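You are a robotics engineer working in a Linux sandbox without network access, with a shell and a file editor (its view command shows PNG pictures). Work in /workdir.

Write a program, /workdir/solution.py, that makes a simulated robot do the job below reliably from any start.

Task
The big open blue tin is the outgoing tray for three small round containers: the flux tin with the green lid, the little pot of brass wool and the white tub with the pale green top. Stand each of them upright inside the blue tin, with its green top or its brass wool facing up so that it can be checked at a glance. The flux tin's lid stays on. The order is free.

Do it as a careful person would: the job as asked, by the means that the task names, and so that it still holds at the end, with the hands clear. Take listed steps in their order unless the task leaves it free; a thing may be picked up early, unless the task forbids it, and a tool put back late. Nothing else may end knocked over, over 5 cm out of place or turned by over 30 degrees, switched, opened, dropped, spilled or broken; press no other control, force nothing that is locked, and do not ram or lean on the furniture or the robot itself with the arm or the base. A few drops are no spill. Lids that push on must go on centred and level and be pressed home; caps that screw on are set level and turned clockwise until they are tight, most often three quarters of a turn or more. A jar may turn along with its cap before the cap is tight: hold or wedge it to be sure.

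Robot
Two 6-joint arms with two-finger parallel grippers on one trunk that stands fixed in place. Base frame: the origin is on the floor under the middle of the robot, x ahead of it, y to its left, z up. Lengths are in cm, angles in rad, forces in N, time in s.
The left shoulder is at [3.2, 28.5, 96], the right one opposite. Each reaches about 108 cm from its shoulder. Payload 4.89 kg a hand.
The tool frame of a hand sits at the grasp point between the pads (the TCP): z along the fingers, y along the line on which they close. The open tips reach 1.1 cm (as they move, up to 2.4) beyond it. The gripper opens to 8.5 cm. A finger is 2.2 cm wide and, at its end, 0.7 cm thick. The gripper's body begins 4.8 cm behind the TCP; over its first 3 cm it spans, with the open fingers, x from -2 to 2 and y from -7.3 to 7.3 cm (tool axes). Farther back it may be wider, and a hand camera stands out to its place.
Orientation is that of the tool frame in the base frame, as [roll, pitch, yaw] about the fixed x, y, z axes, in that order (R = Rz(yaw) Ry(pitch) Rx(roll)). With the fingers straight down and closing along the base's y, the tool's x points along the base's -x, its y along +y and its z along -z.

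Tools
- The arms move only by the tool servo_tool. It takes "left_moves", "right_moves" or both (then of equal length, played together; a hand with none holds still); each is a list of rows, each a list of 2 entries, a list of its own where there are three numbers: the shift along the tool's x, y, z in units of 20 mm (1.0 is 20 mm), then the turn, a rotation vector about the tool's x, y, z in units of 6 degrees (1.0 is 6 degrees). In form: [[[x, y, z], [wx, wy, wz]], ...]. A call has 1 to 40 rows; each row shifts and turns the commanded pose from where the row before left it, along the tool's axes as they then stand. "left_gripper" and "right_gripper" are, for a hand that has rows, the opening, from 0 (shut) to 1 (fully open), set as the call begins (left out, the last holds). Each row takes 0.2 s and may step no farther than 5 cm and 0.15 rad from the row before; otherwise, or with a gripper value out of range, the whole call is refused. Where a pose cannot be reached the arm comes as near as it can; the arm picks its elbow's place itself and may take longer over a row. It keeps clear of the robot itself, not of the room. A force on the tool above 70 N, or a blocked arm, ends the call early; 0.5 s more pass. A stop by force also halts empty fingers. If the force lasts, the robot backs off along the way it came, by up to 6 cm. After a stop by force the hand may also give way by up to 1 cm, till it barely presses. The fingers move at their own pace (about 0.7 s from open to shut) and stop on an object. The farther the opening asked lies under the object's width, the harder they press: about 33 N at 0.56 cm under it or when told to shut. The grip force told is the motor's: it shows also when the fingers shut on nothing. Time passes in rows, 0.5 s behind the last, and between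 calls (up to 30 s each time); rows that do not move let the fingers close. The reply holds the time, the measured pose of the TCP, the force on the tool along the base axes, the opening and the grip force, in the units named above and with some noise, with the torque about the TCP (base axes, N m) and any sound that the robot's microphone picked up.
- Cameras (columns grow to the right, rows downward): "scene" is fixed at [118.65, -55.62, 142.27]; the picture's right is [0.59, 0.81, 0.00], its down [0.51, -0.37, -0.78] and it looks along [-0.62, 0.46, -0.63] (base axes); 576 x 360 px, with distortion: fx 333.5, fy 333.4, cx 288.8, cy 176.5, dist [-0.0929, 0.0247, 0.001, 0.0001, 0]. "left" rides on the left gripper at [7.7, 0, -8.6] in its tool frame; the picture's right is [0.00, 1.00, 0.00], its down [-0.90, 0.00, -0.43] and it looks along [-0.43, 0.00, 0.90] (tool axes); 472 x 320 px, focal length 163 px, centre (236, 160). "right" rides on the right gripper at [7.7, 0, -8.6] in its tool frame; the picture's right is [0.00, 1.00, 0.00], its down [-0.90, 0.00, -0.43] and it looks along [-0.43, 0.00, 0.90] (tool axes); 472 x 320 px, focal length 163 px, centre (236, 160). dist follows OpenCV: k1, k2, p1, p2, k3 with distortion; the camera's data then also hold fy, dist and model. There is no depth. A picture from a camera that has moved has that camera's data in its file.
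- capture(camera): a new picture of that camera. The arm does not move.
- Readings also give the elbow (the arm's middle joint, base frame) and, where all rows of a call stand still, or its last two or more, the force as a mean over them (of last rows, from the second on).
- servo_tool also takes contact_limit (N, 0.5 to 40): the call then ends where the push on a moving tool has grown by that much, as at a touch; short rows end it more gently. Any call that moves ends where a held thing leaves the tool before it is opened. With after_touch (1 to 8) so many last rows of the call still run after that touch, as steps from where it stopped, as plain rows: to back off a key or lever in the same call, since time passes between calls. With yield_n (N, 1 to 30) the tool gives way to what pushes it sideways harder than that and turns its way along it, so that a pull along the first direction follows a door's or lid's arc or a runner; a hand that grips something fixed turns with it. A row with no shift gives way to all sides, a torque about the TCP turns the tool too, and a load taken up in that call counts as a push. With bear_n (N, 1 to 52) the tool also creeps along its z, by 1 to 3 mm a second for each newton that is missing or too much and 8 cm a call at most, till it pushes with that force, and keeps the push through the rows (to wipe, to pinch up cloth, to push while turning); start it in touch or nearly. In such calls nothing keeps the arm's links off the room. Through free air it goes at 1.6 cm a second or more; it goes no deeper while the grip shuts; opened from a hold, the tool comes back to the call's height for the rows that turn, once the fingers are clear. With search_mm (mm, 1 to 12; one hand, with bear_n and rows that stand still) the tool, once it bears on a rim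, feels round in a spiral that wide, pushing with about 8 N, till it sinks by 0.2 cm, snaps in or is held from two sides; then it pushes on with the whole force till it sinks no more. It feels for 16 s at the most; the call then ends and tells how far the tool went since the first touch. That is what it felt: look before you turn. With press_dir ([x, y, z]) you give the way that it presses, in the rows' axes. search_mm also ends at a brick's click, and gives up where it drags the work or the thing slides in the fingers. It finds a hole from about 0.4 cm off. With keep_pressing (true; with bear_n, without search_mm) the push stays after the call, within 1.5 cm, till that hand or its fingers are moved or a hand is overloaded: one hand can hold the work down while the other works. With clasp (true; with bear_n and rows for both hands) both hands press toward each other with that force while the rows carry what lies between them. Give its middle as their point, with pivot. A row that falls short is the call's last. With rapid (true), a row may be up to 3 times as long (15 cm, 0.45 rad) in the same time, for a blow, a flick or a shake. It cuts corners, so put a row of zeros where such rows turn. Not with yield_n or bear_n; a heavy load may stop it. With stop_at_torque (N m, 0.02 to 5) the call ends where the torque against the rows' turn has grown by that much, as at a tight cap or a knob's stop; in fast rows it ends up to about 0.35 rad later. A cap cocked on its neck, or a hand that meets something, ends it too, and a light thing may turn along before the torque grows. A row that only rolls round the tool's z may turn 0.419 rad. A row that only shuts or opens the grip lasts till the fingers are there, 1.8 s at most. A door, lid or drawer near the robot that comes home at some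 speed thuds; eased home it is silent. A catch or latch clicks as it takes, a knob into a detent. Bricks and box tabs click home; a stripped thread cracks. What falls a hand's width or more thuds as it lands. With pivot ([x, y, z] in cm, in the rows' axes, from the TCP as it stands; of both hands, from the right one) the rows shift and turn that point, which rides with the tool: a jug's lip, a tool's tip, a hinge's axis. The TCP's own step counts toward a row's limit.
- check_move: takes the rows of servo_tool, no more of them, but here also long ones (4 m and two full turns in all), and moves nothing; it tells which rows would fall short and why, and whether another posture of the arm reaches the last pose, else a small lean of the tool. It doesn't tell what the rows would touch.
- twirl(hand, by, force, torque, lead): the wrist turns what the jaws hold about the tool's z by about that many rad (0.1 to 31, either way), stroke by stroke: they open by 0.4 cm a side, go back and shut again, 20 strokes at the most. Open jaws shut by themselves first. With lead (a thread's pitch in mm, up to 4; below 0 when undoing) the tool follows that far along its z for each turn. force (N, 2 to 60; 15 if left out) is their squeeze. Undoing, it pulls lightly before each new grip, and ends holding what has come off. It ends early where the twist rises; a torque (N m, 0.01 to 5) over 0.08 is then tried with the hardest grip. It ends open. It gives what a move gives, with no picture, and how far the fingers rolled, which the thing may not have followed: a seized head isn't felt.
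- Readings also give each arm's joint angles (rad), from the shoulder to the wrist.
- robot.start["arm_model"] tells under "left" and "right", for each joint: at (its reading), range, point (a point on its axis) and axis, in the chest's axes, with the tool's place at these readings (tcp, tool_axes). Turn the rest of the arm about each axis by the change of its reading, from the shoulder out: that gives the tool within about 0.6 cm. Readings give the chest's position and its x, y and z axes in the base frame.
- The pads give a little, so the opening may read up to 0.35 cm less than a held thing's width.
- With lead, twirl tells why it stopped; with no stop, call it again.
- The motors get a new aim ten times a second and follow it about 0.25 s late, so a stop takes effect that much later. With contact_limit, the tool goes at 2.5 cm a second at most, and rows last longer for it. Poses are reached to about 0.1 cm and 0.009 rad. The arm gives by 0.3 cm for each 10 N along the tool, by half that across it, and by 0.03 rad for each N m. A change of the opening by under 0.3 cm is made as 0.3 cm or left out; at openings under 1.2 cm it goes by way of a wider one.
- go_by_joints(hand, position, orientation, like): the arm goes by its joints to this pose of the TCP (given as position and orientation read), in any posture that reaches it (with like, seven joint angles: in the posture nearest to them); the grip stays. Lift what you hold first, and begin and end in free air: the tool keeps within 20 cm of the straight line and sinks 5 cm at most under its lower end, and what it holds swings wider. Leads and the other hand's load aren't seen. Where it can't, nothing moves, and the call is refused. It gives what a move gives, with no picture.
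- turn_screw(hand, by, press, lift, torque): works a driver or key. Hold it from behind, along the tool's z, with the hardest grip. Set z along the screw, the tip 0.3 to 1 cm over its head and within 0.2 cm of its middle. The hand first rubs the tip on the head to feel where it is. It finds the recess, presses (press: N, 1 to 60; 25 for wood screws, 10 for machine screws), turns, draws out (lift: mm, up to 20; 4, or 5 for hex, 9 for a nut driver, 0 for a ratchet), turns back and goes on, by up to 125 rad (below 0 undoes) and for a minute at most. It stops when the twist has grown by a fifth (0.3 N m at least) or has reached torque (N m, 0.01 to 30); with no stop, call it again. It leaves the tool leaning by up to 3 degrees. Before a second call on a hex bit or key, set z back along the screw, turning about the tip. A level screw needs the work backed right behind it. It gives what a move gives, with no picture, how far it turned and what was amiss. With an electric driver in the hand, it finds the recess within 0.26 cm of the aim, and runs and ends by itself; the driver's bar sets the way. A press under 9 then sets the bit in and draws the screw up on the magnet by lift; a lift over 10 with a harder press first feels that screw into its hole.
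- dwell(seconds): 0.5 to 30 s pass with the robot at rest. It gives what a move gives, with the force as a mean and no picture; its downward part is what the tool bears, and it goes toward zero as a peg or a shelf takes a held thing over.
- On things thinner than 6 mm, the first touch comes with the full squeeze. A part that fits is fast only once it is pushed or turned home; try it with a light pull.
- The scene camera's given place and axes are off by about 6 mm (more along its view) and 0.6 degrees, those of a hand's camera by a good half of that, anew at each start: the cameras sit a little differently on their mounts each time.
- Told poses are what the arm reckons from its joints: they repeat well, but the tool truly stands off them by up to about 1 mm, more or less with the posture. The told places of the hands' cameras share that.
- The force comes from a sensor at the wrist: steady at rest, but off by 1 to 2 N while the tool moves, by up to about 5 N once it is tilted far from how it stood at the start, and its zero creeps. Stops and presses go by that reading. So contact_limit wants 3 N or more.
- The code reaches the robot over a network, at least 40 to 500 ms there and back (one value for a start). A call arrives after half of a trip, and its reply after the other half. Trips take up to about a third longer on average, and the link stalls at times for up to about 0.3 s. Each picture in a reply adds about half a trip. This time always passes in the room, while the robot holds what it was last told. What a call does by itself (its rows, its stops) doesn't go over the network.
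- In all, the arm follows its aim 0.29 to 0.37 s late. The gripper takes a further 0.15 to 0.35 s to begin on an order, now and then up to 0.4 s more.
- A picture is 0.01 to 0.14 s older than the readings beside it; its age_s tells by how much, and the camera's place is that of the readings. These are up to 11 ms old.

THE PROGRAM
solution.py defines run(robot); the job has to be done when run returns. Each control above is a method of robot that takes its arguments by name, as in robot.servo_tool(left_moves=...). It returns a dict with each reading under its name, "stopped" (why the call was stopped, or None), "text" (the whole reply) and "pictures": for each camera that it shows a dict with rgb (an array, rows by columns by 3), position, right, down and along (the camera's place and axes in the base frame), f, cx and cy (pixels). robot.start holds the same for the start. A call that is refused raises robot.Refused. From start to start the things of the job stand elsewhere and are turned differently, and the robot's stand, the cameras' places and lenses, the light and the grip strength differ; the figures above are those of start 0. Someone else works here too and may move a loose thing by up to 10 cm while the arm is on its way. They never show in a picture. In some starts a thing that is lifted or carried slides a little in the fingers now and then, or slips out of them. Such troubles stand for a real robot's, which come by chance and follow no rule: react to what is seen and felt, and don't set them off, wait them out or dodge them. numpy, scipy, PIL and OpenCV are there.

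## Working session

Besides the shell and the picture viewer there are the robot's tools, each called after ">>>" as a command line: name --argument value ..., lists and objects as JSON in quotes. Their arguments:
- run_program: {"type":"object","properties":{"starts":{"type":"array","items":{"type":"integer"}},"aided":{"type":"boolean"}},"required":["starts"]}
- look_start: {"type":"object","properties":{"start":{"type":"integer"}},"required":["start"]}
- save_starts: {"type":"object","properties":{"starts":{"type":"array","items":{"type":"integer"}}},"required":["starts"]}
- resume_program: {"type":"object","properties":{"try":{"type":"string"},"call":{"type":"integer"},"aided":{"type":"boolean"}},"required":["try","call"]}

Start 0 reads:
time: 0.0
left_position: [52.84, 18.76, 108.02]
left_orientation: [3.141, 0.0, -3.14]
left_force: [0.0, 0.0, 0.0]
left_wrist_torque: [0.0, 0.0, 0.0]
left_width: 8.52
left_gripper_force: 0.1
left_joint angles: [0.202, 0.044, 0.0, 1.686, 1.73, 1.571, 0.202]
left_elbow: [7.7, 40.91, 138.49]
right_position: [58.94, -34.48, 99.47]
right_orientation: [3.141, 0.0, -3.14]
right_force: [0.0, 0.0, 0.0]
right_wrist_torque: [0.0, 0.0, 0.0]
right_width: 8.52
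right_gripper_force: 0.0
right_joint angles: [-0.112, 0.126, 0.0, 1.824, 1.948, 1.571, -0.113]
right_elbow: [11.4, -41.9, 138.18]
chest position: [0.02, -0.02, 96.0]
chest axes: [[1.0, 0.0004, 0.0], [-0.0004, 1.0, 0.0], [0.0, 0.0, 1.0]]
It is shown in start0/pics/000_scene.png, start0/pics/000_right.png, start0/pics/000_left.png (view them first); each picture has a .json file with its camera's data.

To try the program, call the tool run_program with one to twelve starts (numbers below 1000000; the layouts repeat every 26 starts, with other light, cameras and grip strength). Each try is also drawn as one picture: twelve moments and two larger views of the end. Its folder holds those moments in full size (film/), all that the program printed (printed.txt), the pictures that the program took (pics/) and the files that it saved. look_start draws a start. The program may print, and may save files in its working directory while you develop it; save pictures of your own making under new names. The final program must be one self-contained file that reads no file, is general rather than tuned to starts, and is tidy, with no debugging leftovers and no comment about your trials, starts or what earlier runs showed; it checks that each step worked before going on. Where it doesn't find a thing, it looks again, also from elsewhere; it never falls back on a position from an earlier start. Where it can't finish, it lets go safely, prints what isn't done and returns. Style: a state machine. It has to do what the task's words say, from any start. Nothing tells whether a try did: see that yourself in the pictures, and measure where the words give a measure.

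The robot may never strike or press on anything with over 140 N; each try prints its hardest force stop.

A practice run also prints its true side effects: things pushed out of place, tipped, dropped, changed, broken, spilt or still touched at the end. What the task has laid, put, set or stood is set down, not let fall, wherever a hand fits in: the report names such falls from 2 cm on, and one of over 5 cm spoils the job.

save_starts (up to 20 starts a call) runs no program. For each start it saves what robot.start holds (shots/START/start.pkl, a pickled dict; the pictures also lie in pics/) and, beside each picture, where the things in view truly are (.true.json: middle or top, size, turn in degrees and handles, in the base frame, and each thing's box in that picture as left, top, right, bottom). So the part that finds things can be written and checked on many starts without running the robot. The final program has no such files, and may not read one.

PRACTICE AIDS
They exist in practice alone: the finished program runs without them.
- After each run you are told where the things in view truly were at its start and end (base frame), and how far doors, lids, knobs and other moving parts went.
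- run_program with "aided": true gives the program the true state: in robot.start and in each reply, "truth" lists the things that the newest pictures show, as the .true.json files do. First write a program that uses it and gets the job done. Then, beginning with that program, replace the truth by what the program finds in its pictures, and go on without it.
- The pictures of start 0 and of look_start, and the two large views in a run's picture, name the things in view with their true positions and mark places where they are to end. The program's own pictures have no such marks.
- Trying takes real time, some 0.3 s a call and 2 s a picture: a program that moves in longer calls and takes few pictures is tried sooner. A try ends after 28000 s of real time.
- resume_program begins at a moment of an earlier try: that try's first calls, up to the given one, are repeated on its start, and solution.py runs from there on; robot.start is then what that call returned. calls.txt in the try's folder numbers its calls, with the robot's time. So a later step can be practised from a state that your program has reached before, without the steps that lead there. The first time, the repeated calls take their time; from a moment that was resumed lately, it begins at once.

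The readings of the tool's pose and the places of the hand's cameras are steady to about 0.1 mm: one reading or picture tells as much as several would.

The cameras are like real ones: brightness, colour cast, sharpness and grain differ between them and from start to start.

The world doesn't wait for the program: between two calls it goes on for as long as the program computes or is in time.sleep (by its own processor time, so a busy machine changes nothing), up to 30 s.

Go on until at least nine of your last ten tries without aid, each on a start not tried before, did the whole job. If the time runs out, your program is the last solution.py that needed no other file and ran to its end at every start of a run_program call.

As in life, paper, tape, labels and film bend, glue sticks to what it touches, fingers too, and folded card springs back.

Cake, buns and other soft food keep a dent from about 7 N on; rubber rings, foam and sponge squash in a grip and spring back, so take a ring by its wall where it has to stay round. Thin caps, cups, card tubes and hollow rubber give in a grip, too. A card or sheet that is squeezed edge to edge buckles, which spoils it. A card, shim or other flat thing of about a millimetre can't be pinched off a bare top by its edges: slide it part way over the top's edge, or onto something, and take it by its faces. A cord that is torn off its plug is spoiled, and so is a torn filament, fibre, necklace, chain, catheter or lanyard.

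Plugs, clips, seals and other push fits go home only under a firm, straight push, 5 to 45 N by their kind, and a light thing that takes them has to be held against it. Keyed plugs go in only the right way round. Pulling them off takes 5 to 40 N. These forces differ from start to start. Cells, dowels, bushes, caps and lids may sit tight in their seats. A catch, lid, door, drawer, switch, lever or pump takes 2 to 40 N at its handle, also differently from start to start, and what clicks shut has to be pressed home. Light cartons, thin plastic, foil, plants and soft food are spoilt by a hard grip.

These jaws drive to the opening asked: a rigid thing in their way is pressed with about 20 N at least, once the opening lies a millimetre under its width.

```bash
cd /workdir; ls -laR . | head -50; cat start0/pics/*.json; nproc; free -g; python3 -V; pip list 2>/dev/null
```

```text
.:
total 16
drwxr-xr-x  4 agent agent 4096 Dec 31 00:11 .
drwxr-xr-x 22 root  root  4096 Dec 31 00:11 ..
drwxr-xr-x  2 agent agent 4096 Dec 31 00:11 pics
drwxr-xr-x  3 agent agent 4096 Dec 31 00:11 start0

./pics:
total 8
drwxr-xr-x 2 agent agent 4096 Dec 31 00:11 .
drwxr-xr-x 4 agent agent 4096 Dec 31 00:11 ..

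./start0:
total 12
drwxr-xr-x 3 agent agent 4096 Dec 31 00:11 .
drwxr-xr-x 4 agent agent 4096 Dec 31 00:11 ..
drwxr-xr-x 2 agent agent 4096 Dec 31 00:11 pics

./start0/pics:
total 832
drwxr-xr-x 2 agent agent   4096 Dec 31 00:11 .
drwxr-xr-x 3 agent agent   4096 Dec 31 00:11 ..
-rw-r--r-- 1 agent agent    193 Jan  1  1970 000_left.json
-rw-r--r-- 1 agent agent 264239 Jan  1  1970 000_left.png
-rw-r--r-- 1 agent agent    193 Jan  1  1970 000_right.json
-rw-r--r-- 1 agent agent 203742 Jan  1  1970 000_right.png
-rw-r--r-- 1 agent agent    274 Jan  1  1970 000_scene.json
-rw-r--r-- 1 agent agent 358941 Jan  1  1970 000_scene.png
{"position": [45.15, 18.75, 116.63], "right": [-0.0024, 1.0, 0.0009], "down": [0.9021, 0.0018, 0.4316], "along": [0.4316, 0.0018, -0.9021], "f": 163.4, "cx": 236.0, "cy": 160.0, "age_s": 0.041}{"position": [51.23, -34.52, 108.15], "right": [-0.0018, 1.0, 0.0002], "down": [0.9024, 0.0016, 0.4309], "along": [0.4309, 0.0009, -0.9024], "f": 163.4, "cx": 236.0, "cy": 160.0, "age_s": 0.03}{"position": [118.65, -55.62, 142.27], "right": [0.5929, 0.8053, 0.0], "down": [0.5086, -0.3744, -0.7753], "along": [-0.6244, 0.4597, -0.6315], "f": 333.5, "cx": 288.8, "cy": 176.5, "fy": 333.4, "dist": [-0.0929, 0.0247, 0.001, 0.0001, 0], "model": "radial", "age_s": 0.047}2
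               total        used        free      shared  buff/cache   available
Mem:               3           0           3           0           0           3
Swap:              0           0           0
Python 3.13.15
```

View /workdir/start0/pics/000_scene.png

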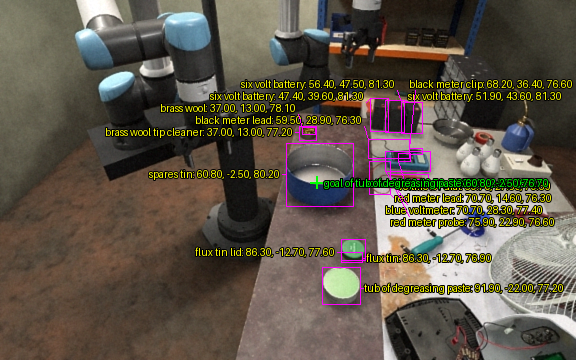

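View /workdir/start0/pics/000_right.png

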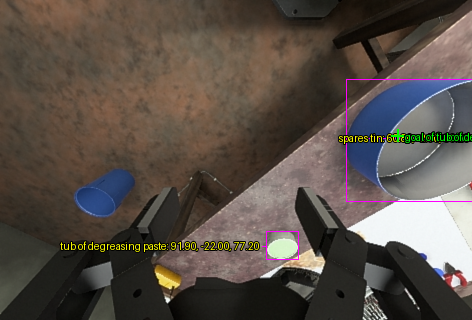

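View /workdir/start0/pics/000_left.png

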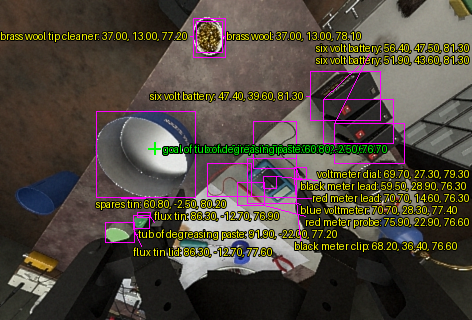

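>>> save_starts --starts '[0,1,2,3,4,5,6,7,8,9,10,11,12,13,14,15,16,17,18,19]'

```text
shots/0: start.pkl, pics/000_scene.true.json, pics/000_right.true.json, pics/000_left.true.json
shots/1: start.pkl, pics/000_scene.true.json, pics/000_right.true.json, pics/000_left.true.json
shots/2: start.pkl, pics/000_scene.true.json, pics/000_right.true.json, pics/000_left.true.json
shots/3: start.pkl, pics/000_scene.true.json, pics/000_right.true.json, pics/000_left.true.json
shots/4: start.pkl, pics/000_scene.true.json, pics/000_right.true.json, pics/000_left.true.json
shots/5: start.pkl, pics/000_scene.true.json, pics/000_right.true.json, pics/000_left.true.json
shots/6: start.pkl, pics/000_scene.true.json, pics/000_right.true.json, pics/000_left.true.json
shots/7: start.pkl, pics/000_scene.true.json, pics/000_right.true.json, pics/000_left.true.json
shots/8: start.pkl, pics/000_scene.true.json, pics/000_right.true.json, pics/000_left.true.json
shots/9: start.pkl, pics/000_scene.true.json, pics/000_right.true.json, pics/000_left.true.json
shots/10: start.pkl, pics/000_scene.true.json, pics/000_right.true.json, pics/000_left.true.json
shots/11: start.pkl, pics/000_scene.true.json, pics/000_right.true.json, pics/000_left.true.json
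shots/12: start.pkl, pics/000_scene.true.json, pics/000_right.true.json, pics/000_left.true.json
shots/13: start.pkl, pics/000_scene.true.json, pics/000_right.true.json, pics/000_left.true.json
shots/14: start.pkl, pics/000_scene.true.json, pics/000_right.true.json, pics/000_left.true.json
shots/15: start.pkl, pics/000_scene.true.json, pics/000_right.true.json, pics/000_left.true.json
shots/16: start.pkl, pics/000_scene.true.json, pics/000_right.true.json, pics/000_left.true.json
shots/17: start.pkl, pics/000_scene.true.json, pics/000_right.true.json, pics/000_left.true.json
shots/18: start.pkl, pics/000_scene.true.json, pics/000_right.true.json, pics/000_left.true.json
shots/19: start.pkl, pics/000_scene.true.json, pics/000_right.true.json, pics/000_left.true.json
```

```bash
cd /workdir; ls -R shots | head -40; python3 -c "import cv2, scipy, numpy, PIL; print(cv2.__version__, scipy.__version__, numpy.__version__, PIL.__version__)"; python3 -c "import sklearn" ; python3 -c "import torch"; python3 -c "import matplotlib"; which gcc g++ cc
```

```text
shots:
0
1
10
11
12
13
14
15
16
17
18
19
2
3
4
5
6
7
8
9

shots/0:
pics
start.pkl

shots/0/pics:
000_left.json
000_left.png
000_left.true.json
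000_right.json
000_right.png
000_right.true.json
000_scene.json
000_scene.png
000_scene.true.json

shots/1:
pics
start.pkl
4.12.0 1.16.1 2.3.5 12.3.0Traceback (most recent call last):
  File "<string>", line 1, in <module>
    import sklearn
ModuleNotFoundError: No module named 'sklearn'
Traceback (most recent call last):
  File "<string>", line 1, in <module>
    import torch
ModuleNotFoundError: No module named 'torch'
Traceback (most recent call last):
  File "<string>", line 1, in <module>
    import matplotlib
ModuleNotFoundError: No module named 'matplotlib'
which: no gcc in (/usr/local/sbin:/usr/local/bin:/usr/sbin:/usr/bin:/sbin:/bin)
which: no g++ in (/usr/local/sbin:/usr/local/bin:/usr/sbin:/usr/bin:/sbin:/bin)
which: no cc in (/usr/local/sbin:/usr/local/bin:/usr/sbin:/usr/bin:/sbin:/bin)
```

```bash
cd /workdir; cat shots/0/pics/000_scene.true.json; echo; python3 -c "
import pickle
d=pickle.load(open('shots/0/start.pkl','rb'))
for k,v in d.items():
    if k=='pictures':
        for c,p in v.items(): print(c,{a:(b.shape if a=='rgb' else b) for a,b in p.items()})
    else: print(k,repr(v))
"
```

```text
{"time_s": 0.0, "things": [{"name": "flux tin", "centre": [86.3, -12.7, 76.9], "size": [5.4, 5.4, 1.8], "yaw": -45.0, "tilt": 0, "foot_top_z": [76.0, 77.8], "box": [341, 252, 362, 262]}, {"name": "spares tin", "centre": [60.8, -2.5, 80.2], "size": [19.6, 19.6, 8.5], "yaw": -147.0, "tilt": 0, "foot_top_z": [76.0, 84.5], "box": [286, 143, 353, 206]}, {"name": "brass wool tip cleaner", "centre": [37.0, 13.0, 77.2], "size": [6.2, 6.2, 2.4], "yaw": -103.0, "tilt": 0, "foot_top_z": [76.0, 78.4], "box": [299, 126, 316, 140]}, {"name": "tub of degreasing paste", "centre": [91.9, -22.0, 77.2], "size": [8.0, 8.0, 2.5], "yaw": 3.0, "tilt": 0, "foot_top_z": [76.0, 78.5], "box":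 [322, 267, 360, 304]}, {"name": "black meter lead", "centre": [59.5, 28.9, 76.3], "corners": [[66.6, 34.9, 76.6], [56.0, 33.3, 76.2], [54.7, 27.1, 76.2], [64.0, 23.7, 76.7]], "top_z": 77.2, "box": [368, 139, 409, 158]}, {"name": "brass wool", "centre": [37.0, 13.0, 78.1], "moves": "slides", "axis": [0.0, 0.0, -1.0], "now": -0.0, "shut_open": [0.0, 1.1], "box": [302, 127, 315, 134]}, {"name": "voltmeter dial", "centre": [69.7, 27.3, 79.3], "handles": [[69.7, 27.3, 79.7]], "moves": "turns", "axis": [0.0, 0.0, -1.0], "pivot": [69.7, 27.3, 78.8], "now": 0.0, "shut_open": [0.0, 90.0], "box": [398, 153, 410, 161]}, {"name": "six volt battery", "centre": [47.4, 39.6, 81.3], "size": [7.0, 4.8, 10.5], "yaw": -48.0, "tilt": 0, "foot_top_z": [76.0, 86.5], "box": [370, 98, 388, 131]}, {"name": "six volt battery", "centre": [51.9, 43.6, 81.3], "size": [7.0, 4.8, 10.5], "yaw": -44.0, "tilt": 0, "foot_top_z": [76.0, 86.5], "box": [385, 100, 404, 132]}, {"name": "red meter lead", "centre": [70.7, 14.6, 76.3], "corners": [[66.9, 22.4, 77.2], [65.5, 19.4, 76.2], [74.3, 9.5, 76.2], [76.6, 11.8, 76.2]], "top_z": 77.2, "box": [369, 161, 390, 194]}, {"name": "blue voltmeter", "centre": [70.7, 28.3, 77.4], "size": [7.4, 13.5, 2.8], "yaw": -45.0, "tilt": 0, "foot_top_z": [76.0, 78.8], "box": [385, 151, 430, 171]}, {"name": "red meter probe", "centre": [75.9, 22.9, 76.6], "size": [11.9, 1.0, 1.2], "yaw": -135.0, "tilt": 0, "foot_top_z": [76.0, 77.1], "box": [390, 174, 428, 179]}, {"name": "black meter clip", "centre": [68.2, 36.4, 76.6], "size": [1.1, 1.3, 4.1], "yaw": -45.0, "tilt": 90, "foot_top_z": [76.0, 77.3], "box": [409, 148, 422, 154]}, {"name": "six volt battery", "centre": [56.4, 47.5, 81.3], "size": [7.0, 4.8, 10.5], "yaw": -40.0, "tilt": 0, "foot_top_z": [76.0, 86.5], "box": [401, 102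, 422, 133]}, {"name": "flux tin lid", "centre": [86.3, -12.7, 77.6], "size": [5.8, 5.8, 0.8], "yaw": -45.0, "tilt": 0, "foot_top_z": [77.2, 78.0], "box": [341, 239, 365, 260]}]}
stopped None
text 'time: 0.0\nleft_position: [52.84, 18.76, 108.02]\nleft_orientation: [3.141, 0.0, -3.14]\nleft_force: [0.0, 0.0, 0.0]\nleft_wrist_torque: [0.0, 0.0, 0.0]\nleft_width: 8.52\nleft_gripper_force: 0.1\nleft_joint angles: [0.202, 0.044, 0.0, 1.686, 1.73, 1.571, 0.202]\nleft_elbow: [7.7, 40.91, 138.49]\nright_position: [58.94, -34.48, 99.47]\nright_orientation: [3.141, 0.0, -3.14]\nright_force: [0.0, 0.0, 0.0]\nright_wrist_torque: [0.0, 0.0, 0.0]\nright_width: 8.52\nright_gripper_force: 0.0\nright_joint angles: [-0.112, 0.126, 0.0, 1.824, 1.948, 1.571, -0.113]\nright_elbow: [11.4, -41.9, 138.18]\nchest position: [0.02, -0.02, 96.0]\nchest axes: [[1.0, 0.0004, 0.0], [-0.0004, 1.0, 0.0], [0.0, 0.0, 1.0]]'
time 0.0
left_position [52.84, 18.76, 108.02]
left_orientation [3.141, 0.0, -3.14]
left_force [0.0, 0.0, 0.0]
left_wrist_torque [0.0, 0.0, 0.0]
left_width 8.52
left_gripper_force 0.1
left_joint angles [0.202, 0.044, 0.0, 1.686, 1.73, 1.571, 0.202]
left_elbow [7.7, 40.91, 138.49]
right_position [58.94, -34.48, 99.47]
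right_orientation [3.141, 0.0, -3.14]
right_force [0.0, 0.0, 0.0]
right_wrist_torque [0.0, 0.0, 0.0]
right_width 8.52
right_gripper_force 0.0
right_joint angles [-0.112, 0.126, 0.0, 1.824, 1.948, 1.571, -0.113]
right_elbow [11.4, -41.9, 138.18]
chest position [0.02, -0.02, 96.0]
chest axes [[1.0, 0.0004, 0.0], [-0.0004, 1.0, 0.0], [0.0, 0.0, 1.0]]
scene {'position': array([118.65, -55.62, 142.27]), 'right': array([0.5929, 0.8053, 0.    ]), 'down': array([ 0.5086, -0.3744, -0.7753]), 'along': array([-0.6244,  0.4597, -0.6315]), 'f': 333.5, 'cx': 288.8, 'cy': 176.5, 'fy': 333.4, 'dist': array([-0.0929,  0.0247,  0.001 ,  0.0001,  0.    ]), 'model': 'radial', 'age_s': 0.047, 'rgb': (360, 576, 3)}
right {'position': array([ 51.23, -34.52, 108.15]), 'right': array([-1.8e-03,  1.0e+00,  2.0e-04]), 'down': array([0.9024, 0.0016, 0.4309]), 'along': array([ 4.309e-01,  9.000e-04, -9.024e-01]), 'f': 163.4, 'cx': 236.0, 'cy': 160.0, 'age_s': 0.03, 'rgb': (320, 472, 3)}
left {'position': array([ 45.15,  18.75, 116.63]), 'right': array([-2.4e-03,  1.0e+00,  9.0e-04]), 'down': array([0.9021, 0.0018, 0.4316]), 'along': array([ 0.4316,  0.0018, -0.9021]), 'f': 163.4, 'cx': 236.0, 'cy': 160.0, 'age_s': 0.041, 'rgb': (320, 472, 3)}
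arm_model {'left': {'at': [0.20193, 0.04346, 0.0, 1.68669, 1.72962, 1.57097, 0.20316], 'range': [[-2.96706, 2.96706], [-1.65806, 1.95477], [0.0, 0.0], [0.03491, 2.86234], [-1.15192, 4.76475], [-2.96706, 2.96706], [-3.05433, 3.05433]], 'point': [[6.0, 42.0, 0.0], [3.23, 28.48, 0.0], [3.23, 28.48, 0.0], [7.67, 40.94, 42.46], [45.59, 33.18, 36.24], [43.04, 20.74, 36.24], [52.83, 18.74, 26.23]], 'axis': [[0.0, 0.0, -1.0], [0.2005, 0.9797, 0.0], [0.0, 0.0, 0.0], [0.2005, 0.9797, 0.0], [-0.2005, -0.9797, 0.0], [0.9797, -0.2005, -0.0005], [0.0004, -0.0002, 1.0]], 'slides': [False, False, False, False, False, False, False], 'tcp': [52.83, 18.74, 12.03], 'tool_axes': [[-1.0, -0.0013, 0.0004], [-0.0013, 1.0, 0.0002], [-0.0004, 0.0002, -1.0]]}, 'right': {'at': [-0.1124, 0.12601, 0.0, 1.82317, 1.94849, 1.57149, -0.11292], 'range': [[-2.96706, 2.96706], [-1.65806, 1.95477], [0.0, 0.0], [0.03491, 2.86234], [-1.15192, 4.76475], [-2.96706, 2.96706], [-3.05433, 3.05433]], 'point': [[6.0, -42.0, 0.0], [7.55, -28.29, 0.0], [7.55, -28.29, 0.0], [11.39, -41.9, 42.16], [47.59, -45.99, 27.68], [49.01, -33.37, 27.68], [58.94, -34.5, 17.67]], 'axis': [[0.0, 0.0, 1.0], [0.1122, 0.9937, 0.0], [0.0, 0.0, 0.0], [0.1122, 0.9937, 0.0], [-0.1122, -0.9937, 0.0], [-0.9937, 0.1122, 0.0007], [-0.0008, -0.0006, -1.0]], 'slides': [False, False, False, False, False, False, False], 'tcp': [58.93, -34.51, 3.47], 'tool_axes': [[-1.0, -0.0005, 0.0008], [-0.0005, 1.0, -0.0006], [-0.0008, -0.0006, -1.0]]}}
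```

```bash
cd /workdir; mkdir -p v; cat > mont.py <<'E'
import sys,cv2,numpy as np
def mont(ims,cols,out,labels=None):
    h=max(i.shape[0] for i in ims); w=max(i.shape[1] for i in ims)
    rows=(len(ims)+cols-1)//cols
    M=np.zeros((rows*h,cols*w,3),np.uint8)
    for k,i in enumerate(ims):
        r,c=divmod(k,cols); M[r*h:r*h+i.shape[0],c*w:c*w+i.shape[1]]=i
        if labels: cv2.putText(M,str(labels[k]),(c*w+3,r*h+16),0,0.55,(0,255,255),2)
    cv2.imwrite(out,M)
E
python3 -c "
from mont import *
for a in (0,9):
  mont([cv2.imread(f'shots/{s}/pics/000_scene.png') for s in range(a,a+9)],3,f'v/scene{a}.png',list(range(a,a+9)))
"
```

```text
(no output)
```

View /workdir/v/scene0.png

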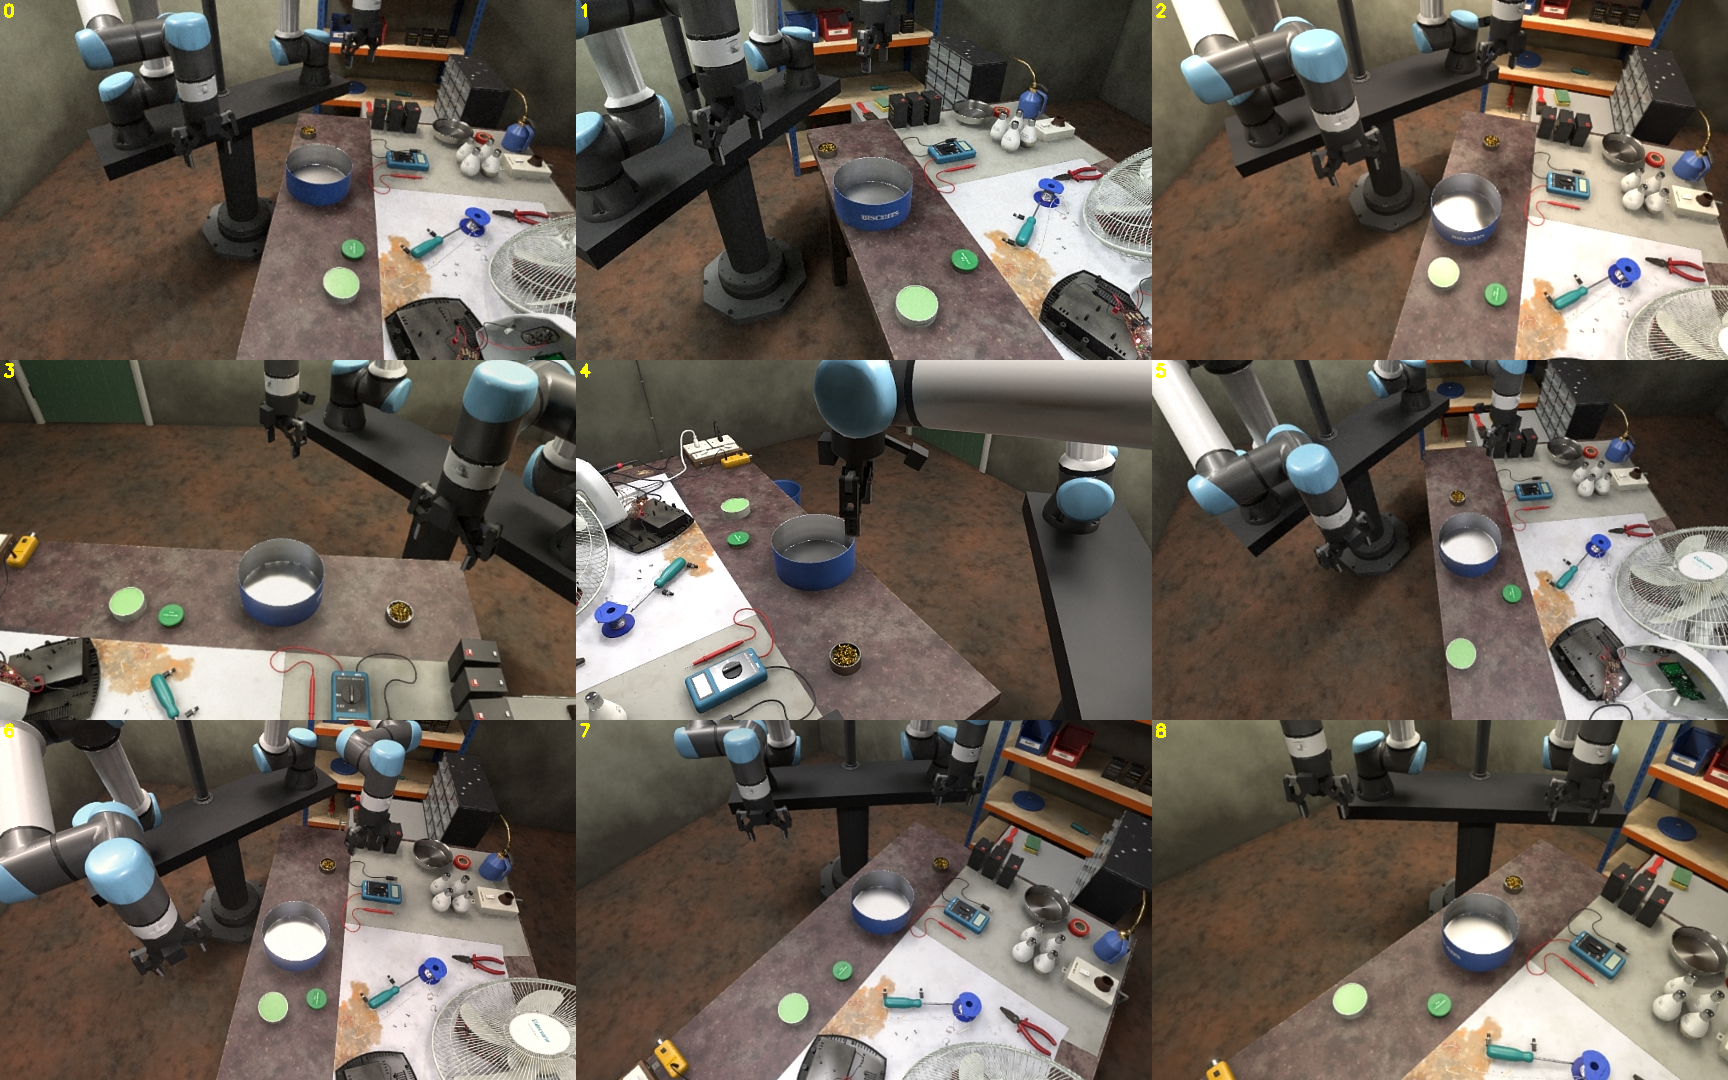

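View /workdir/v/scene9.png

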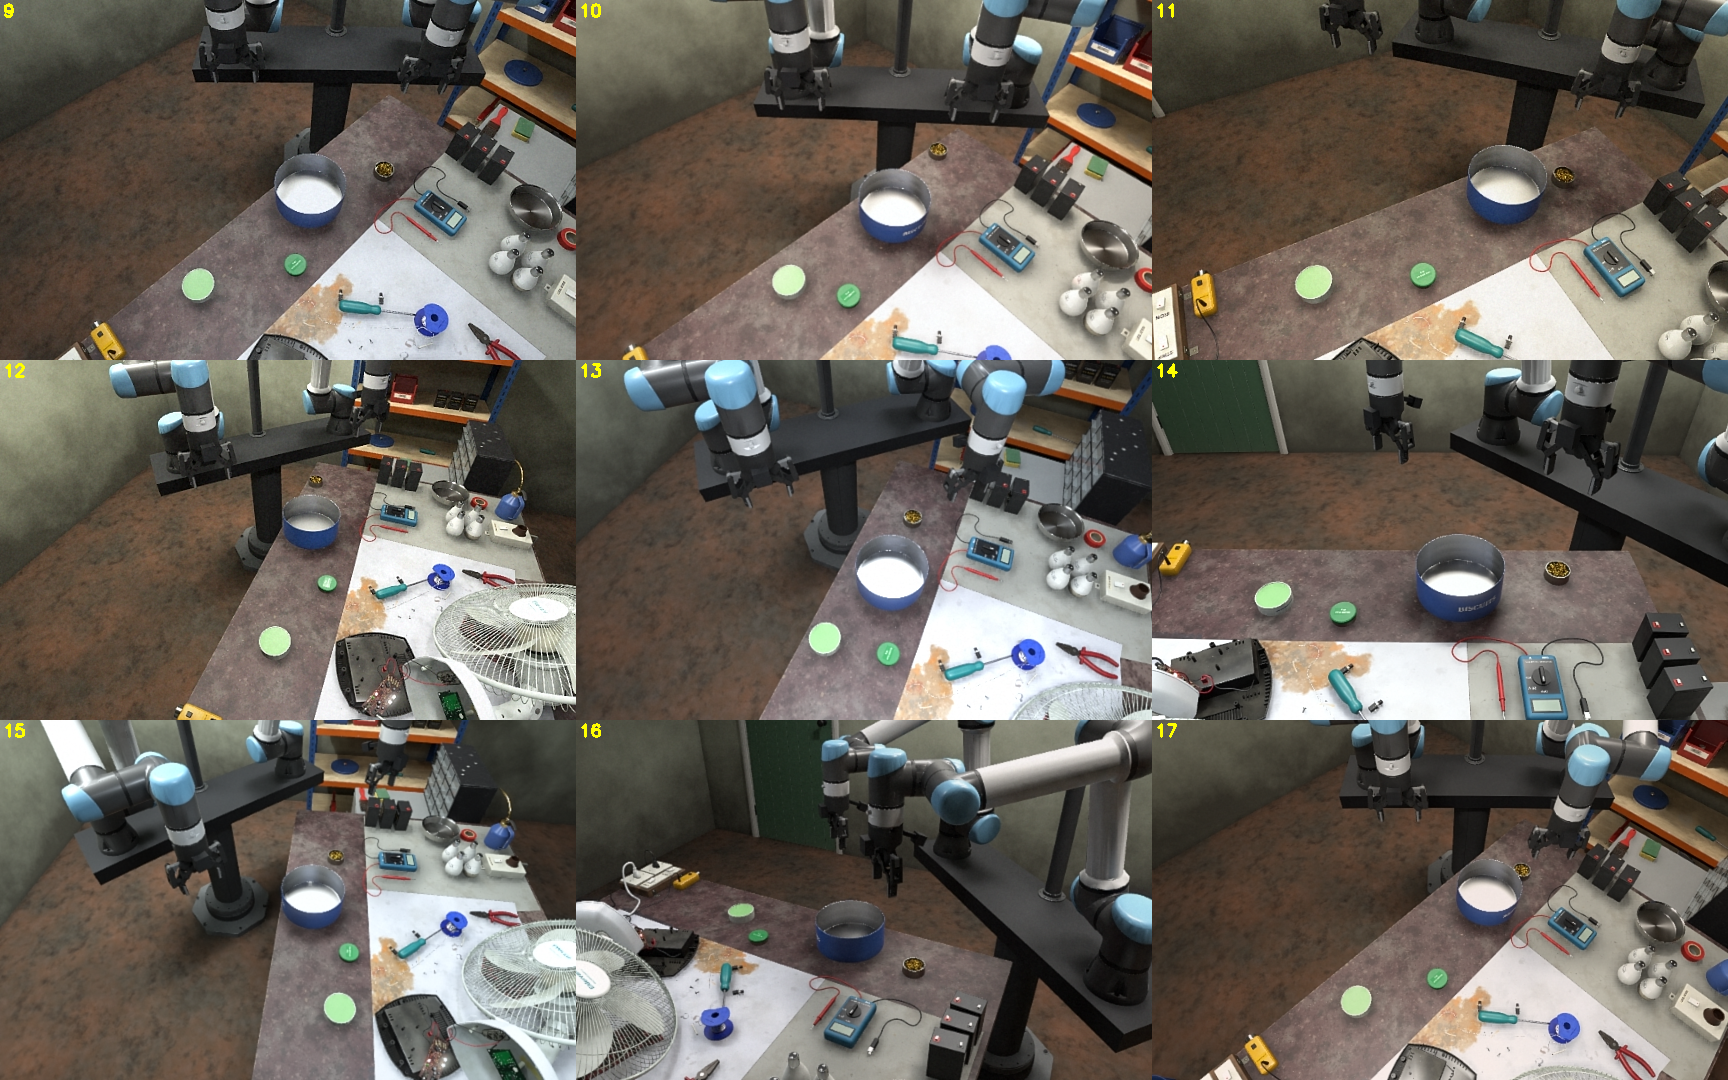

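```bash
cd /workdir; cat > tab.py <<'E'
import json,pickle,sys,glob,os
import numpy as np
for s in sorted(int(x) for x in os.listdir('shots')):
    T={}
    for c in ('scene','left','right'):
        for t in json.load(open(f'shots/{s}/pics/000_{c}.true.json'))['things']: T[t['name']]=t
    d=pickle.load(open(f'shots/{s}/start.pkl','rb'))
    o=f'{s:3d} '
    for n in ('spares tin','flux tin','flux tin lid','brass wool tip cleaner','tub of degreasing paste'):
        t=T.get(n)
        if t is None: o+=' none'; continue
        o+=f"| {t['centre'][0]:5.1f} {t['centre'][1]:5.1f} d{t['size'][0]} z{t['foot_top_z'][0]}-{t['foot_top_z'][1]} t{t['tilt']}" if n!='flux tin lid' else f" L{t['size'][0]} {t['foot_top_z'][1]}"
    print(o, np.round(d['left_position']),np.round(d['right_position']), d['chest position'])
E
python3 tab.py
```

```text
  0 |  60.8  -2.5 d19.6 z76.0-84.5 t0|  86.3 -12.7 d5.4 z76.0-77.8 t0 L5.8 78.0|  37.0  13.0 d6.2 z76.0-78.4 t0|  91.9 -22.0 d8.0 z76.0-78.5 t0 [ 53.  19. 108.] [ 59. -34.  99.] [0.02, -0.02, 96.0]
  1 |  63.1  -7.5 d19.6 z76.0-84.5 t0|  89.8 -16.2 d5.4 z76.0-77.8 t0 none|  39.5   8.0 d6.2 z76.0-78.4 t0|  84.8 -31.7 d8.0 z76.0-78.5 t0 [ 55.   8. 108.] [ 51. -36. 107.] [-0.01, 0.0, 95.98]
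  2 |  69.4   0.9 d19.6 z76.0-84.5 t0 none none|  49.6  25.7 d6.2 z76.0-78.4 t0|  81.7 -14.0 d8.0 z76.0-78.5 t0 [ 52.  21. 110.] [ 62. -25. 106.] [0.0, 0.0, 96.0]
  3 |  69.5  -2.1 d19.6 z76.0-84.5 t0|  93.3 -12.7 d5.4 z76.0-77.8 t0 none|  54.0  21.1 d6.2 z76.0-78.4 t0|  99.5 -22.3 d8.0 z76.0-78.5 t0 [ 59.  27. 108.] [ 51. -22. 100.] [0.0, 0.01, 95.99]
  4 |  71.1 -15.2 d19.6 z76.0-84.5 t0|  93.3 -19.8 d5.4 z76.0-77.8 t0 L5.8 78.0|  57.5  12.4 d6.2 z76.0-78.4 t0| 100.6 -34.2 d8.0 z76.0-78.5 t0 [ 55.   9. 108.] [ 65. -44. 103.] [0.0, -0.02, 95.99]
  5 |  73.6  -8.0 d19.6 z76.0-84.5 t0 none none|  57.2   7.7 d6.2 z76.0-78.4 t0|  92.0 -36.5 d8.0 z76.0-78.5 t0 [ 66.  16. 101.] [ 61. -40. 102.] [-0.02, 0.01, 96.0]
  6 |  68.2  -6.9 d19.6 z76.0-84.5 t0|  86.3 -12.7 d5.4 z76.0-77.8 t0 none|  50.7  20.7 d6.2 z76.0-78.4 t0|  81.4 -23.8 d8.0 z76.0-78.5 t0 [64. 21. 99.] [ 69. -37. 106.] [0.02, 0.01, 95.98]
  7 |  75.6   4.6 d19.6 z76.0-84.5 t0|  96.9  -9.2 d5.4 z76.0-77.8 t0 L5.8 78.0|  58.5  28.9 d6.2 z76.0-78.4 t0| 106.8 -22.7 d8.0 z76.0-78.5 t0 [ 57.  28. 104.] [ 64. -28. 100.] [-0.01, 0.0, 96.0]
  8 |  73.5  -3.1 d19.6 z76.0-84.5 t0|  93.3 -12.7 d5.4 z76.0-77.8 t0 none|  52.9   8.5 d6.2 z76.0-78.4 t0|  93.3 -33.7 d8.0 z76.0-78.5 t0 [ 60.  17. 108.] [ 63. -40. 109.] [-0.0, -0.03, 96.01]
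  9 |  68.9 -12.3 d19.6 z76.0-84.5 t0|  89.8 -16.2 d5.4 z76.0-77.8 t0 none|  59.9  10.6 d6.2 z76.0-78.4 t0|  95.8 -40.4 d8.0 z76.0-78.5 t0 [ 54.  15. 105.] [ 56. -31. 110.] [0.0, 0.01, 96.0]
 10 |  60.5  -2.3 d19.6 z76.0-84.5 t0|  86.3 -12.7 d5.4 z76.0-77.8 t0 none|  35.2  12.6 d6.2 z76.0-78.4 t0|  83.7 -27.7 d8.0 z76.0-78.5 t0 [ 54.  14. 108.] [ 54. -26. 109.] [-0.0, 0.0, 96.0]
 11 |  71.0  -0.7 d19.6 z76.0-84.5 t0| 100.4 -12.7 d5.4 z76.0-77.8 t0 none|  61.1  13.7 d6.2 z76.0-78.4 t0| 110.2 -34.6 d8.0 z76.0-78.5 t0 [57. 17. 99.] [ 64. -42. 108.] [0.01, -0.01, 95.99]
 12 |  65.6  -8.7 d19.6 z76.0-84.5 t0|  89.8 -16.2 d5.4 z76.0-77.8 t0 none|  40.7   7.5 d6.2 z76.0-78.4 t0| 100.4 -37.9 d8.0 z76.0-78.5 t0 [ 57.  17. 105.] [ 63. -39. 105.] [-0.01, -0.0, 96.0]
 13 |  70.1  -6.8 d19.6 z76.0-84.5 t0|  89.8 -16.2 d5.4 z76.0-77.8 t0 none|  53.2   8.8 d6.2 z76.0-78.4 t0|  80.4 -29.7 d8.0 z76.0-78.5 t0 [ 66.  15. 101.] [ 54. -32. 105.] [0.03, -0.0, 96.0]
 14 |  65.8  -4.3 d19.6 z76.0-84.5 t0|  89.8 -16.2 d5.4 z76.0-77.8 t0 L5.8 78.0|  46.1   9.4 d6.2 z76.0-78.4 t0|  98.5 -30.7 d8.0 z76.0-78.5 t0 [ 55.  12. 109.] [ 62. -31. 100.] [-0.0, -0.01, 96.02]
 15 |  72.4  -1.7 d19.6 z76.0-84.5 t0|  93.3  -5.6 d5.4 z76.0-77.8 t0 none|  62.0  19.2 d6.2 z76.0-78.4 t0| 103.7 -19.4 d8.0 z76.0-78.5 t0 [ 68.  29. 106.] [ 63. -32. 100.] [-0.03, 0.01, 96.01]
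 16 |  60.9  -2.8 d19.6 z76.0-84.5 t0|  86.3 -12.7 d5.4 z76.0-77.8 t0 L5.8 78.0|  48.9  15.4 d6.2 z76.0-78.4 t0|  89.7 -27.6 d8.0 z76.0-78.5 t0 [ 58.  16. 105.] [ 57. -25.  99.] [-0.01, -0.01, 96.0]
 17 |  62.8  -0.4 d19.6 z76.0-84.5 t0|  89.8 -16.3 d5.4 z76.0-77.8 t0 none|  52.3  12.2 d6.2 z76.0-78.4 t0|  96.3 -37.6 d8.0 z76.0-78.5 t0 [ 64.  14. 100.] [ 57. -26. 106.] [-0.01, 0.01, 96.0]
 18 |  61.2   2.0 d19.6 z76.0-84.5 t0 none none|  47.4  17.5 d6.2 z76.0-78.4 t0|  84.0 -18.8 d8.0 z76.0-78.5 t0 [ 51.  24. 104.] [ 59. -29. 105.] [0.02, -0.02, 95.98]
 19 |  65.2   0.5 d19.6 z76.0-84.5 t0|  89.8  -9.2 d5.4 z76.0-77.8 t0 none|  47.2  16.8 d6.2 z76.0-78.4 t0|  94.5 -20.0 d8.0 z76.0-78.5 t0 [ 56.  27. 101.] [ 59. -33. 106.] [0.02, 0.02, 96.0]
```

>>> save_starts --starts '[20,21,22,23,24,25,26,27,28,29,30,31,32,33,34,35,36,37,38,39]'

```text
shots/20: start.pkl, pics/000_scene.true.json, pics/000_right.true.json, pics/000_left.true.json
shots/21: start.pkl, pics/000_scene.true.json, pics/000_right.true.json, pics/000_left.true.json
shots/22: start.pkl, pics/000_scene.true.json, pics/000_right.true.json, pics/000_left.true.json
shots/23: start.pkl, pics/000_scene.true.json, pics/000_right.true.json, pics/000_left.true.json
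shots/24: start.pkl, pics/000_scene.true.json, pics/000_right.true.json, pics/000_left.true.json
shots/25: start.pkl, pics/000_scene.true.json, pics/000_right.true.json, pics/000_left.true.json
shots/26: start.pkl, pics/000_scene.true.json, pics/000_right.true.json, pics/000_left.true.json
shots/27: start.pkl, pics/000_scene.true.json, pics/000_right.true.json, pics/000_left.true.json
shots/28: start.pkl, pics/000_scene.true.json, pics/000_right.true.json, pics/000_left.true.json
shots/29: start.pkl, pics/000_scene.true.json, pics/000_right.true.json, pics/000_left.true.json
shots/30: start.pkl, pics/000_scene.true.json, pics/000_right.true.json, pics/000_left.true.json
shots/31: start.pkl, pics/000_scene.true.json, pics/000_right.true.json, pics/000_left.true.json
shots/32: start.pkl, pics/000_scene.true.json, pics/000_right.true.json, pics/000_left.true.json
shots/33: start.pkl, pics/000_scene.true.json, pics/000_right.true.json, pics/000_left.true.json
shots/34: start.pkl, pics/000_scene.true.json, pics/000_right.true.json, pics/000_left.true.json
shots/35: start.pkl, pics/000_scene.true.json, pics/000_right.true.json, pics/000_left.true.json
shots/36: start.pkl, pics/000_scene.true.json, pics/000_right.true.json, pics/000_left.true.json
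shots/37: start.pkl, pics/000_scene.true.json, pics/000_right.true.json, pics/000_left.true.json
shots/38: start.pkl, pics/000_scene.true.json, pics/000_right.true.json, pics/000_left.true.json
shots/39: start.pkl, pics/000_scene.true.json, pics/000_right.true.json, pics/000_left.true.json
```

```bash
cd /workdir; python3 tab.py | tail -20; python3 -c "
from mont import *
mont([cv2.imread(f'shots/{s}/pics/000_scene.png') for s in range(18,30)],3,f'v/scene18.png',list(range(18,30)))
"; python3 - <<'E'
import json,glob,collections
N=collections.Counter()
for f in glob.glob('/workdir/shots/*/pics/*.true.json'):
    for t in json.load(open(f))['things']: N[(t['name'],str(t.get('size')))]+=1
for k,v in N.items(): print(k,v)
E
```

```text
 20 |  66.5  -4.9 d19.6 z76.0-84.5 t0|  93.3 -12.7 d5.4 z76.0-77.8 t0 none|  51.8   7.3 d6.2 z76.0-78.4 t0|  89.0 -32.9 d8.0 z76.0-78.5 t0 [ 58.  22. 108.] [ 58. -34. 104.] [0.02, -0.02, 96.01]
 21 |  69.4   6.5 d19.6 z76.0-84.5 t0|  93.3  -5.6 d5.4 z76.0-77.8 t0 none|  49.3  27.1 d6.2 z76.0-78.4 t0|  80.7  -8.7 d8.0 z76.0-78.5 t0 [ 63.  29. 102.] [ 66. -19. 105.] [-0.0, -0.02, 96.0]
 22 |  59.8   2.8 d19.6 z76.0-84.5 t0|  86.3 -12.7 d5.4 z76.0-77.8 t0 none|  46.8  17.0 d6.2 z76.0-78.4 t0|  89.6 -36.6 d8.0 z76.0-78.5 t0 [ 53.  19. 105.] [ 66. -42. 107.] [0.0, -0.01, 96.02]
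 23 |  72.3  -6.3 d19.6 z76.0-84.5 t0 none none|  54.4   8.2 d6.2 z76.0-78.4 t0|  84.1 -25.8 d8.0 z76.0-78.5 t0 [ 64.  18. 101.] [ 63. -40. 103.] [0.01, -0.01, 96.0]
 24 |  73.1  -2.0 d19.6 z76.0-84.5 t0|  93.3 -12.7 d5.4 z76.0-77.8 t0 none|  55.6   4.2 d6.2 z76.0-78.4 t0|  94.4 -34.4 d8.0 z76.0-78.5 t0 [ 52.  21. 109.] [ 56. -38. 100.] [-0.01, -0.01, 95.99]
 25 |  72.0  -1.1 d19.6 z76.0-84.5 t0|  89.8  -9.2 d5.4 z76.0-77.8 t0 L5.8 78.0|  54.5  13.2 d6.2 z76.0-78.4 t0|  92.4 -36.9 d8.0 z76.0-78.5 t0 [ 61.  21. 101.] [ 68. -38. 101.] [0.01, 0.01, 96.01]
 26 |  60.8  -2.5 d19.6 z76.0-84.5 t0|  86.3 -12.7 d5.4 z76.0-77.8 t0 L5.8 78.0|  37.0  12.9 d6.2 z76.0-78.4 t0|  91.9 -22.1 d8.0 z76.0-78.5 t0 [ 66.  18. 105.] [ 69. -36. 104.] [0.0, 0.01, 96.01]
 27 |  63.1  -7.5 d19.6 z76.0-84.5 t0|  89.8 -16.2 d5.4 z76.0-77.8 t0 none|  39.5   8.0 d6.2 z76.0-78.4 t0|  84.8 -31.7 d8.0 z76.0-78.5 t0 [ 54.  15. 103.] [ 53. -32. 108.] [-0.0, -0.0, 96.0]
 28 |  69.4   0.9 d19.6 z76.0-84.5 t0|  93.3  -5.7 d5.4 z76.0-77.8 t0 none|  49.6  25.7 d6.2 z76.0-78.4 t0|  81.7 -14.0 d8.0 z76.0-78.5 t0 [ 63.  34. 101.] [ 62. -28. 104.] [0.0, 0.01, 95.99]
 29 |  69.5  -2.1 d19.6 z76.0-84.5 t0|  93.3 -12.7 d5.4 z76.0-77.8 t0 L5.8 78.0|  54.0  21.1 d6.2 z76.0-78.4 t0|  99.5 -22.3 d8.0 z76.0-78.5 t0 [ 52.  21. 103.] [ 57. -22. 101.] [-0.0, -0.0, 96.0]
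 30 |  71.1 -15.2 d19.6 z76.0-84.5 t0|  93.3 -19.8 d5.4 z76.0-77.8 t0 none|  57.5  12.4 d6.2 z76.0-78.4 t0| 100.6 -34.2 d8.0 z76.0-78.5 t0 [ 60.  15. 109.] [ 63. -39. 106.] [0.02, -0.01, 96.01]
 31 |  73.6  -8.0 d19.6 z76.0-84.5 t0|  93.3 -12.7 d5.4 z76.0-77.8 t0 none|  57.2   7.7 d6.2 z76.0-78.4 t0|  92.0 -36.5 d8.0 z76.0-78.5 t0 [ 66.  23. 103.] [ 48. -36. 106.] [-0.03, -0.01, 95.98]
 32 |  68.2  -6.8 d19.6 z76.0-84.5 t0|  86.3 -12.7 d5.4 z76.0-77.8 t0 none|  50.7  20.7 d6.2 z76.0-78.4 t0|  81.4 -23.8 d8.0 z76.0-78.5 t0 [ 67.  29. 101.] [ 60. -39. 104.] [0.0, 0.02, 96.0]
 33 |  75.6   4.6 d19.6 z76.0-84.5 t0 none L5.8 78.0|  58.5  28.9 d6.2 z76.0-78.4 t0| 106.8 -22.7 d8.0 z76.0-78.5 t0 [ 59.  21. 101.] [ 68. -30. 105.] [0.0, 0.01, 96.0]
 34 |  73.5  -3.1 d19.6 z76.0-84.5 t0|  93.3 -12.7 d5.4 z76.0-77.8 t0 none|  52.9   8.5 d6.2 z76.0-78.4 t0|  93.3 -33.7 d8.0 z76.0-78.5 t0 [ 55.  12. 110.] [ 54. -25. 107.] [0.0, -0.0, 95.99]
 35 |  68.9 -12.4 d19.6 z76.0-84.5 t0|  89.8 -16.3 d5.4 z76.0-77.8 t0 none|  59.9  10.5 d6.2 z76.0-78.4 t0|  95.7 -40.4 d8.0 z76.0-78.5 t0 [66. 19. 99.] [ 70. -40. 101.] [0.01, 0.01, 95.99]
 36 |  60.5  -2.2 d19.6 z76.0-84.5 t0|  86.3 -12.7 d5.4 z76.0-77.8 t0 L5.8 78.0|  35.2  12.6 d6.2 z76.0-78.4 t0|  83.7 -27.7 d8.0 z76.0-78.5 t0 [ 64.  18. 105.] [ 63. -33. 103.] [-0.01, -0.01, 96.0]
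 37 |  71.0  -0.7 d19.6 z76.0-84.5 t0| 100.4 -12.7 d5.4 z76.0-77.8 t0 none|  61.1  13.7 d6.2 z76.0-78.4 t0| 110.2 -34.6 d8.0 z76.0-78.5 t0 [ 57.  23. 105.] [ 57. -34. 102.] [-0.01, -0.0, 96.03]
 38 |  65.6  -8.7 d19.6 z76.0-84.5 t0 none L5.8 78.0|  40.7   7.5 d6.2 z76.0-78.4 t0| 100.4 -37.9 d8.0 z76.0-78.5 t0 [ 54.  17. 106.] [ 65. -39. 101.] [0.02, 0.01, 96.0]
 39 |  70.1  -6.8 d19.6 z76.0-84.5 t0|  89.8 -16.2 d5.4 z76.0-77.8 t0 L5.8 78.0|  53.2   8.8 d6.2 z76.0-78.4 t0|  80.4 -29.7 d8.0 z76.0-78.5 t0 [ 55.  10. 103.] [ 66. -43. 101.] [0.0, -0.01, 96.0]
('flux tin', '[5.4, 5.4, 1.8]') 102
('spares tin', '[19.6, 19.6, 8.5]') 120
('brass wool tip cleaner', '[6.2, 6.2, 2.4]') 120
('tub of degreasing paste', '[8.0, 8.0, 2.5]') 120
('six volt battery', '[7.0, 4.8, 10.5]') 354
('brass wool', 'None') 117
('black meter lead', 'None') 120
('voltmeter dial', 'None') 120
('blue voltmeter', '[7.4, 13.5, 2.8]') 120
('black meter clip', '[1.1, 1.3, 4.1]') 114
('red meter lead', 'None') 120
('red meter probe', '[11.9, 1.0, 1.2]') 117
('bulb cap', '[2.2, 2.2, 2.2]') 102
('flux tin lid', '[5.8, 5.8, 0.8]') 36
('unfinished LED bulb', '[5.7, 5.7, 9.8]') 15
```

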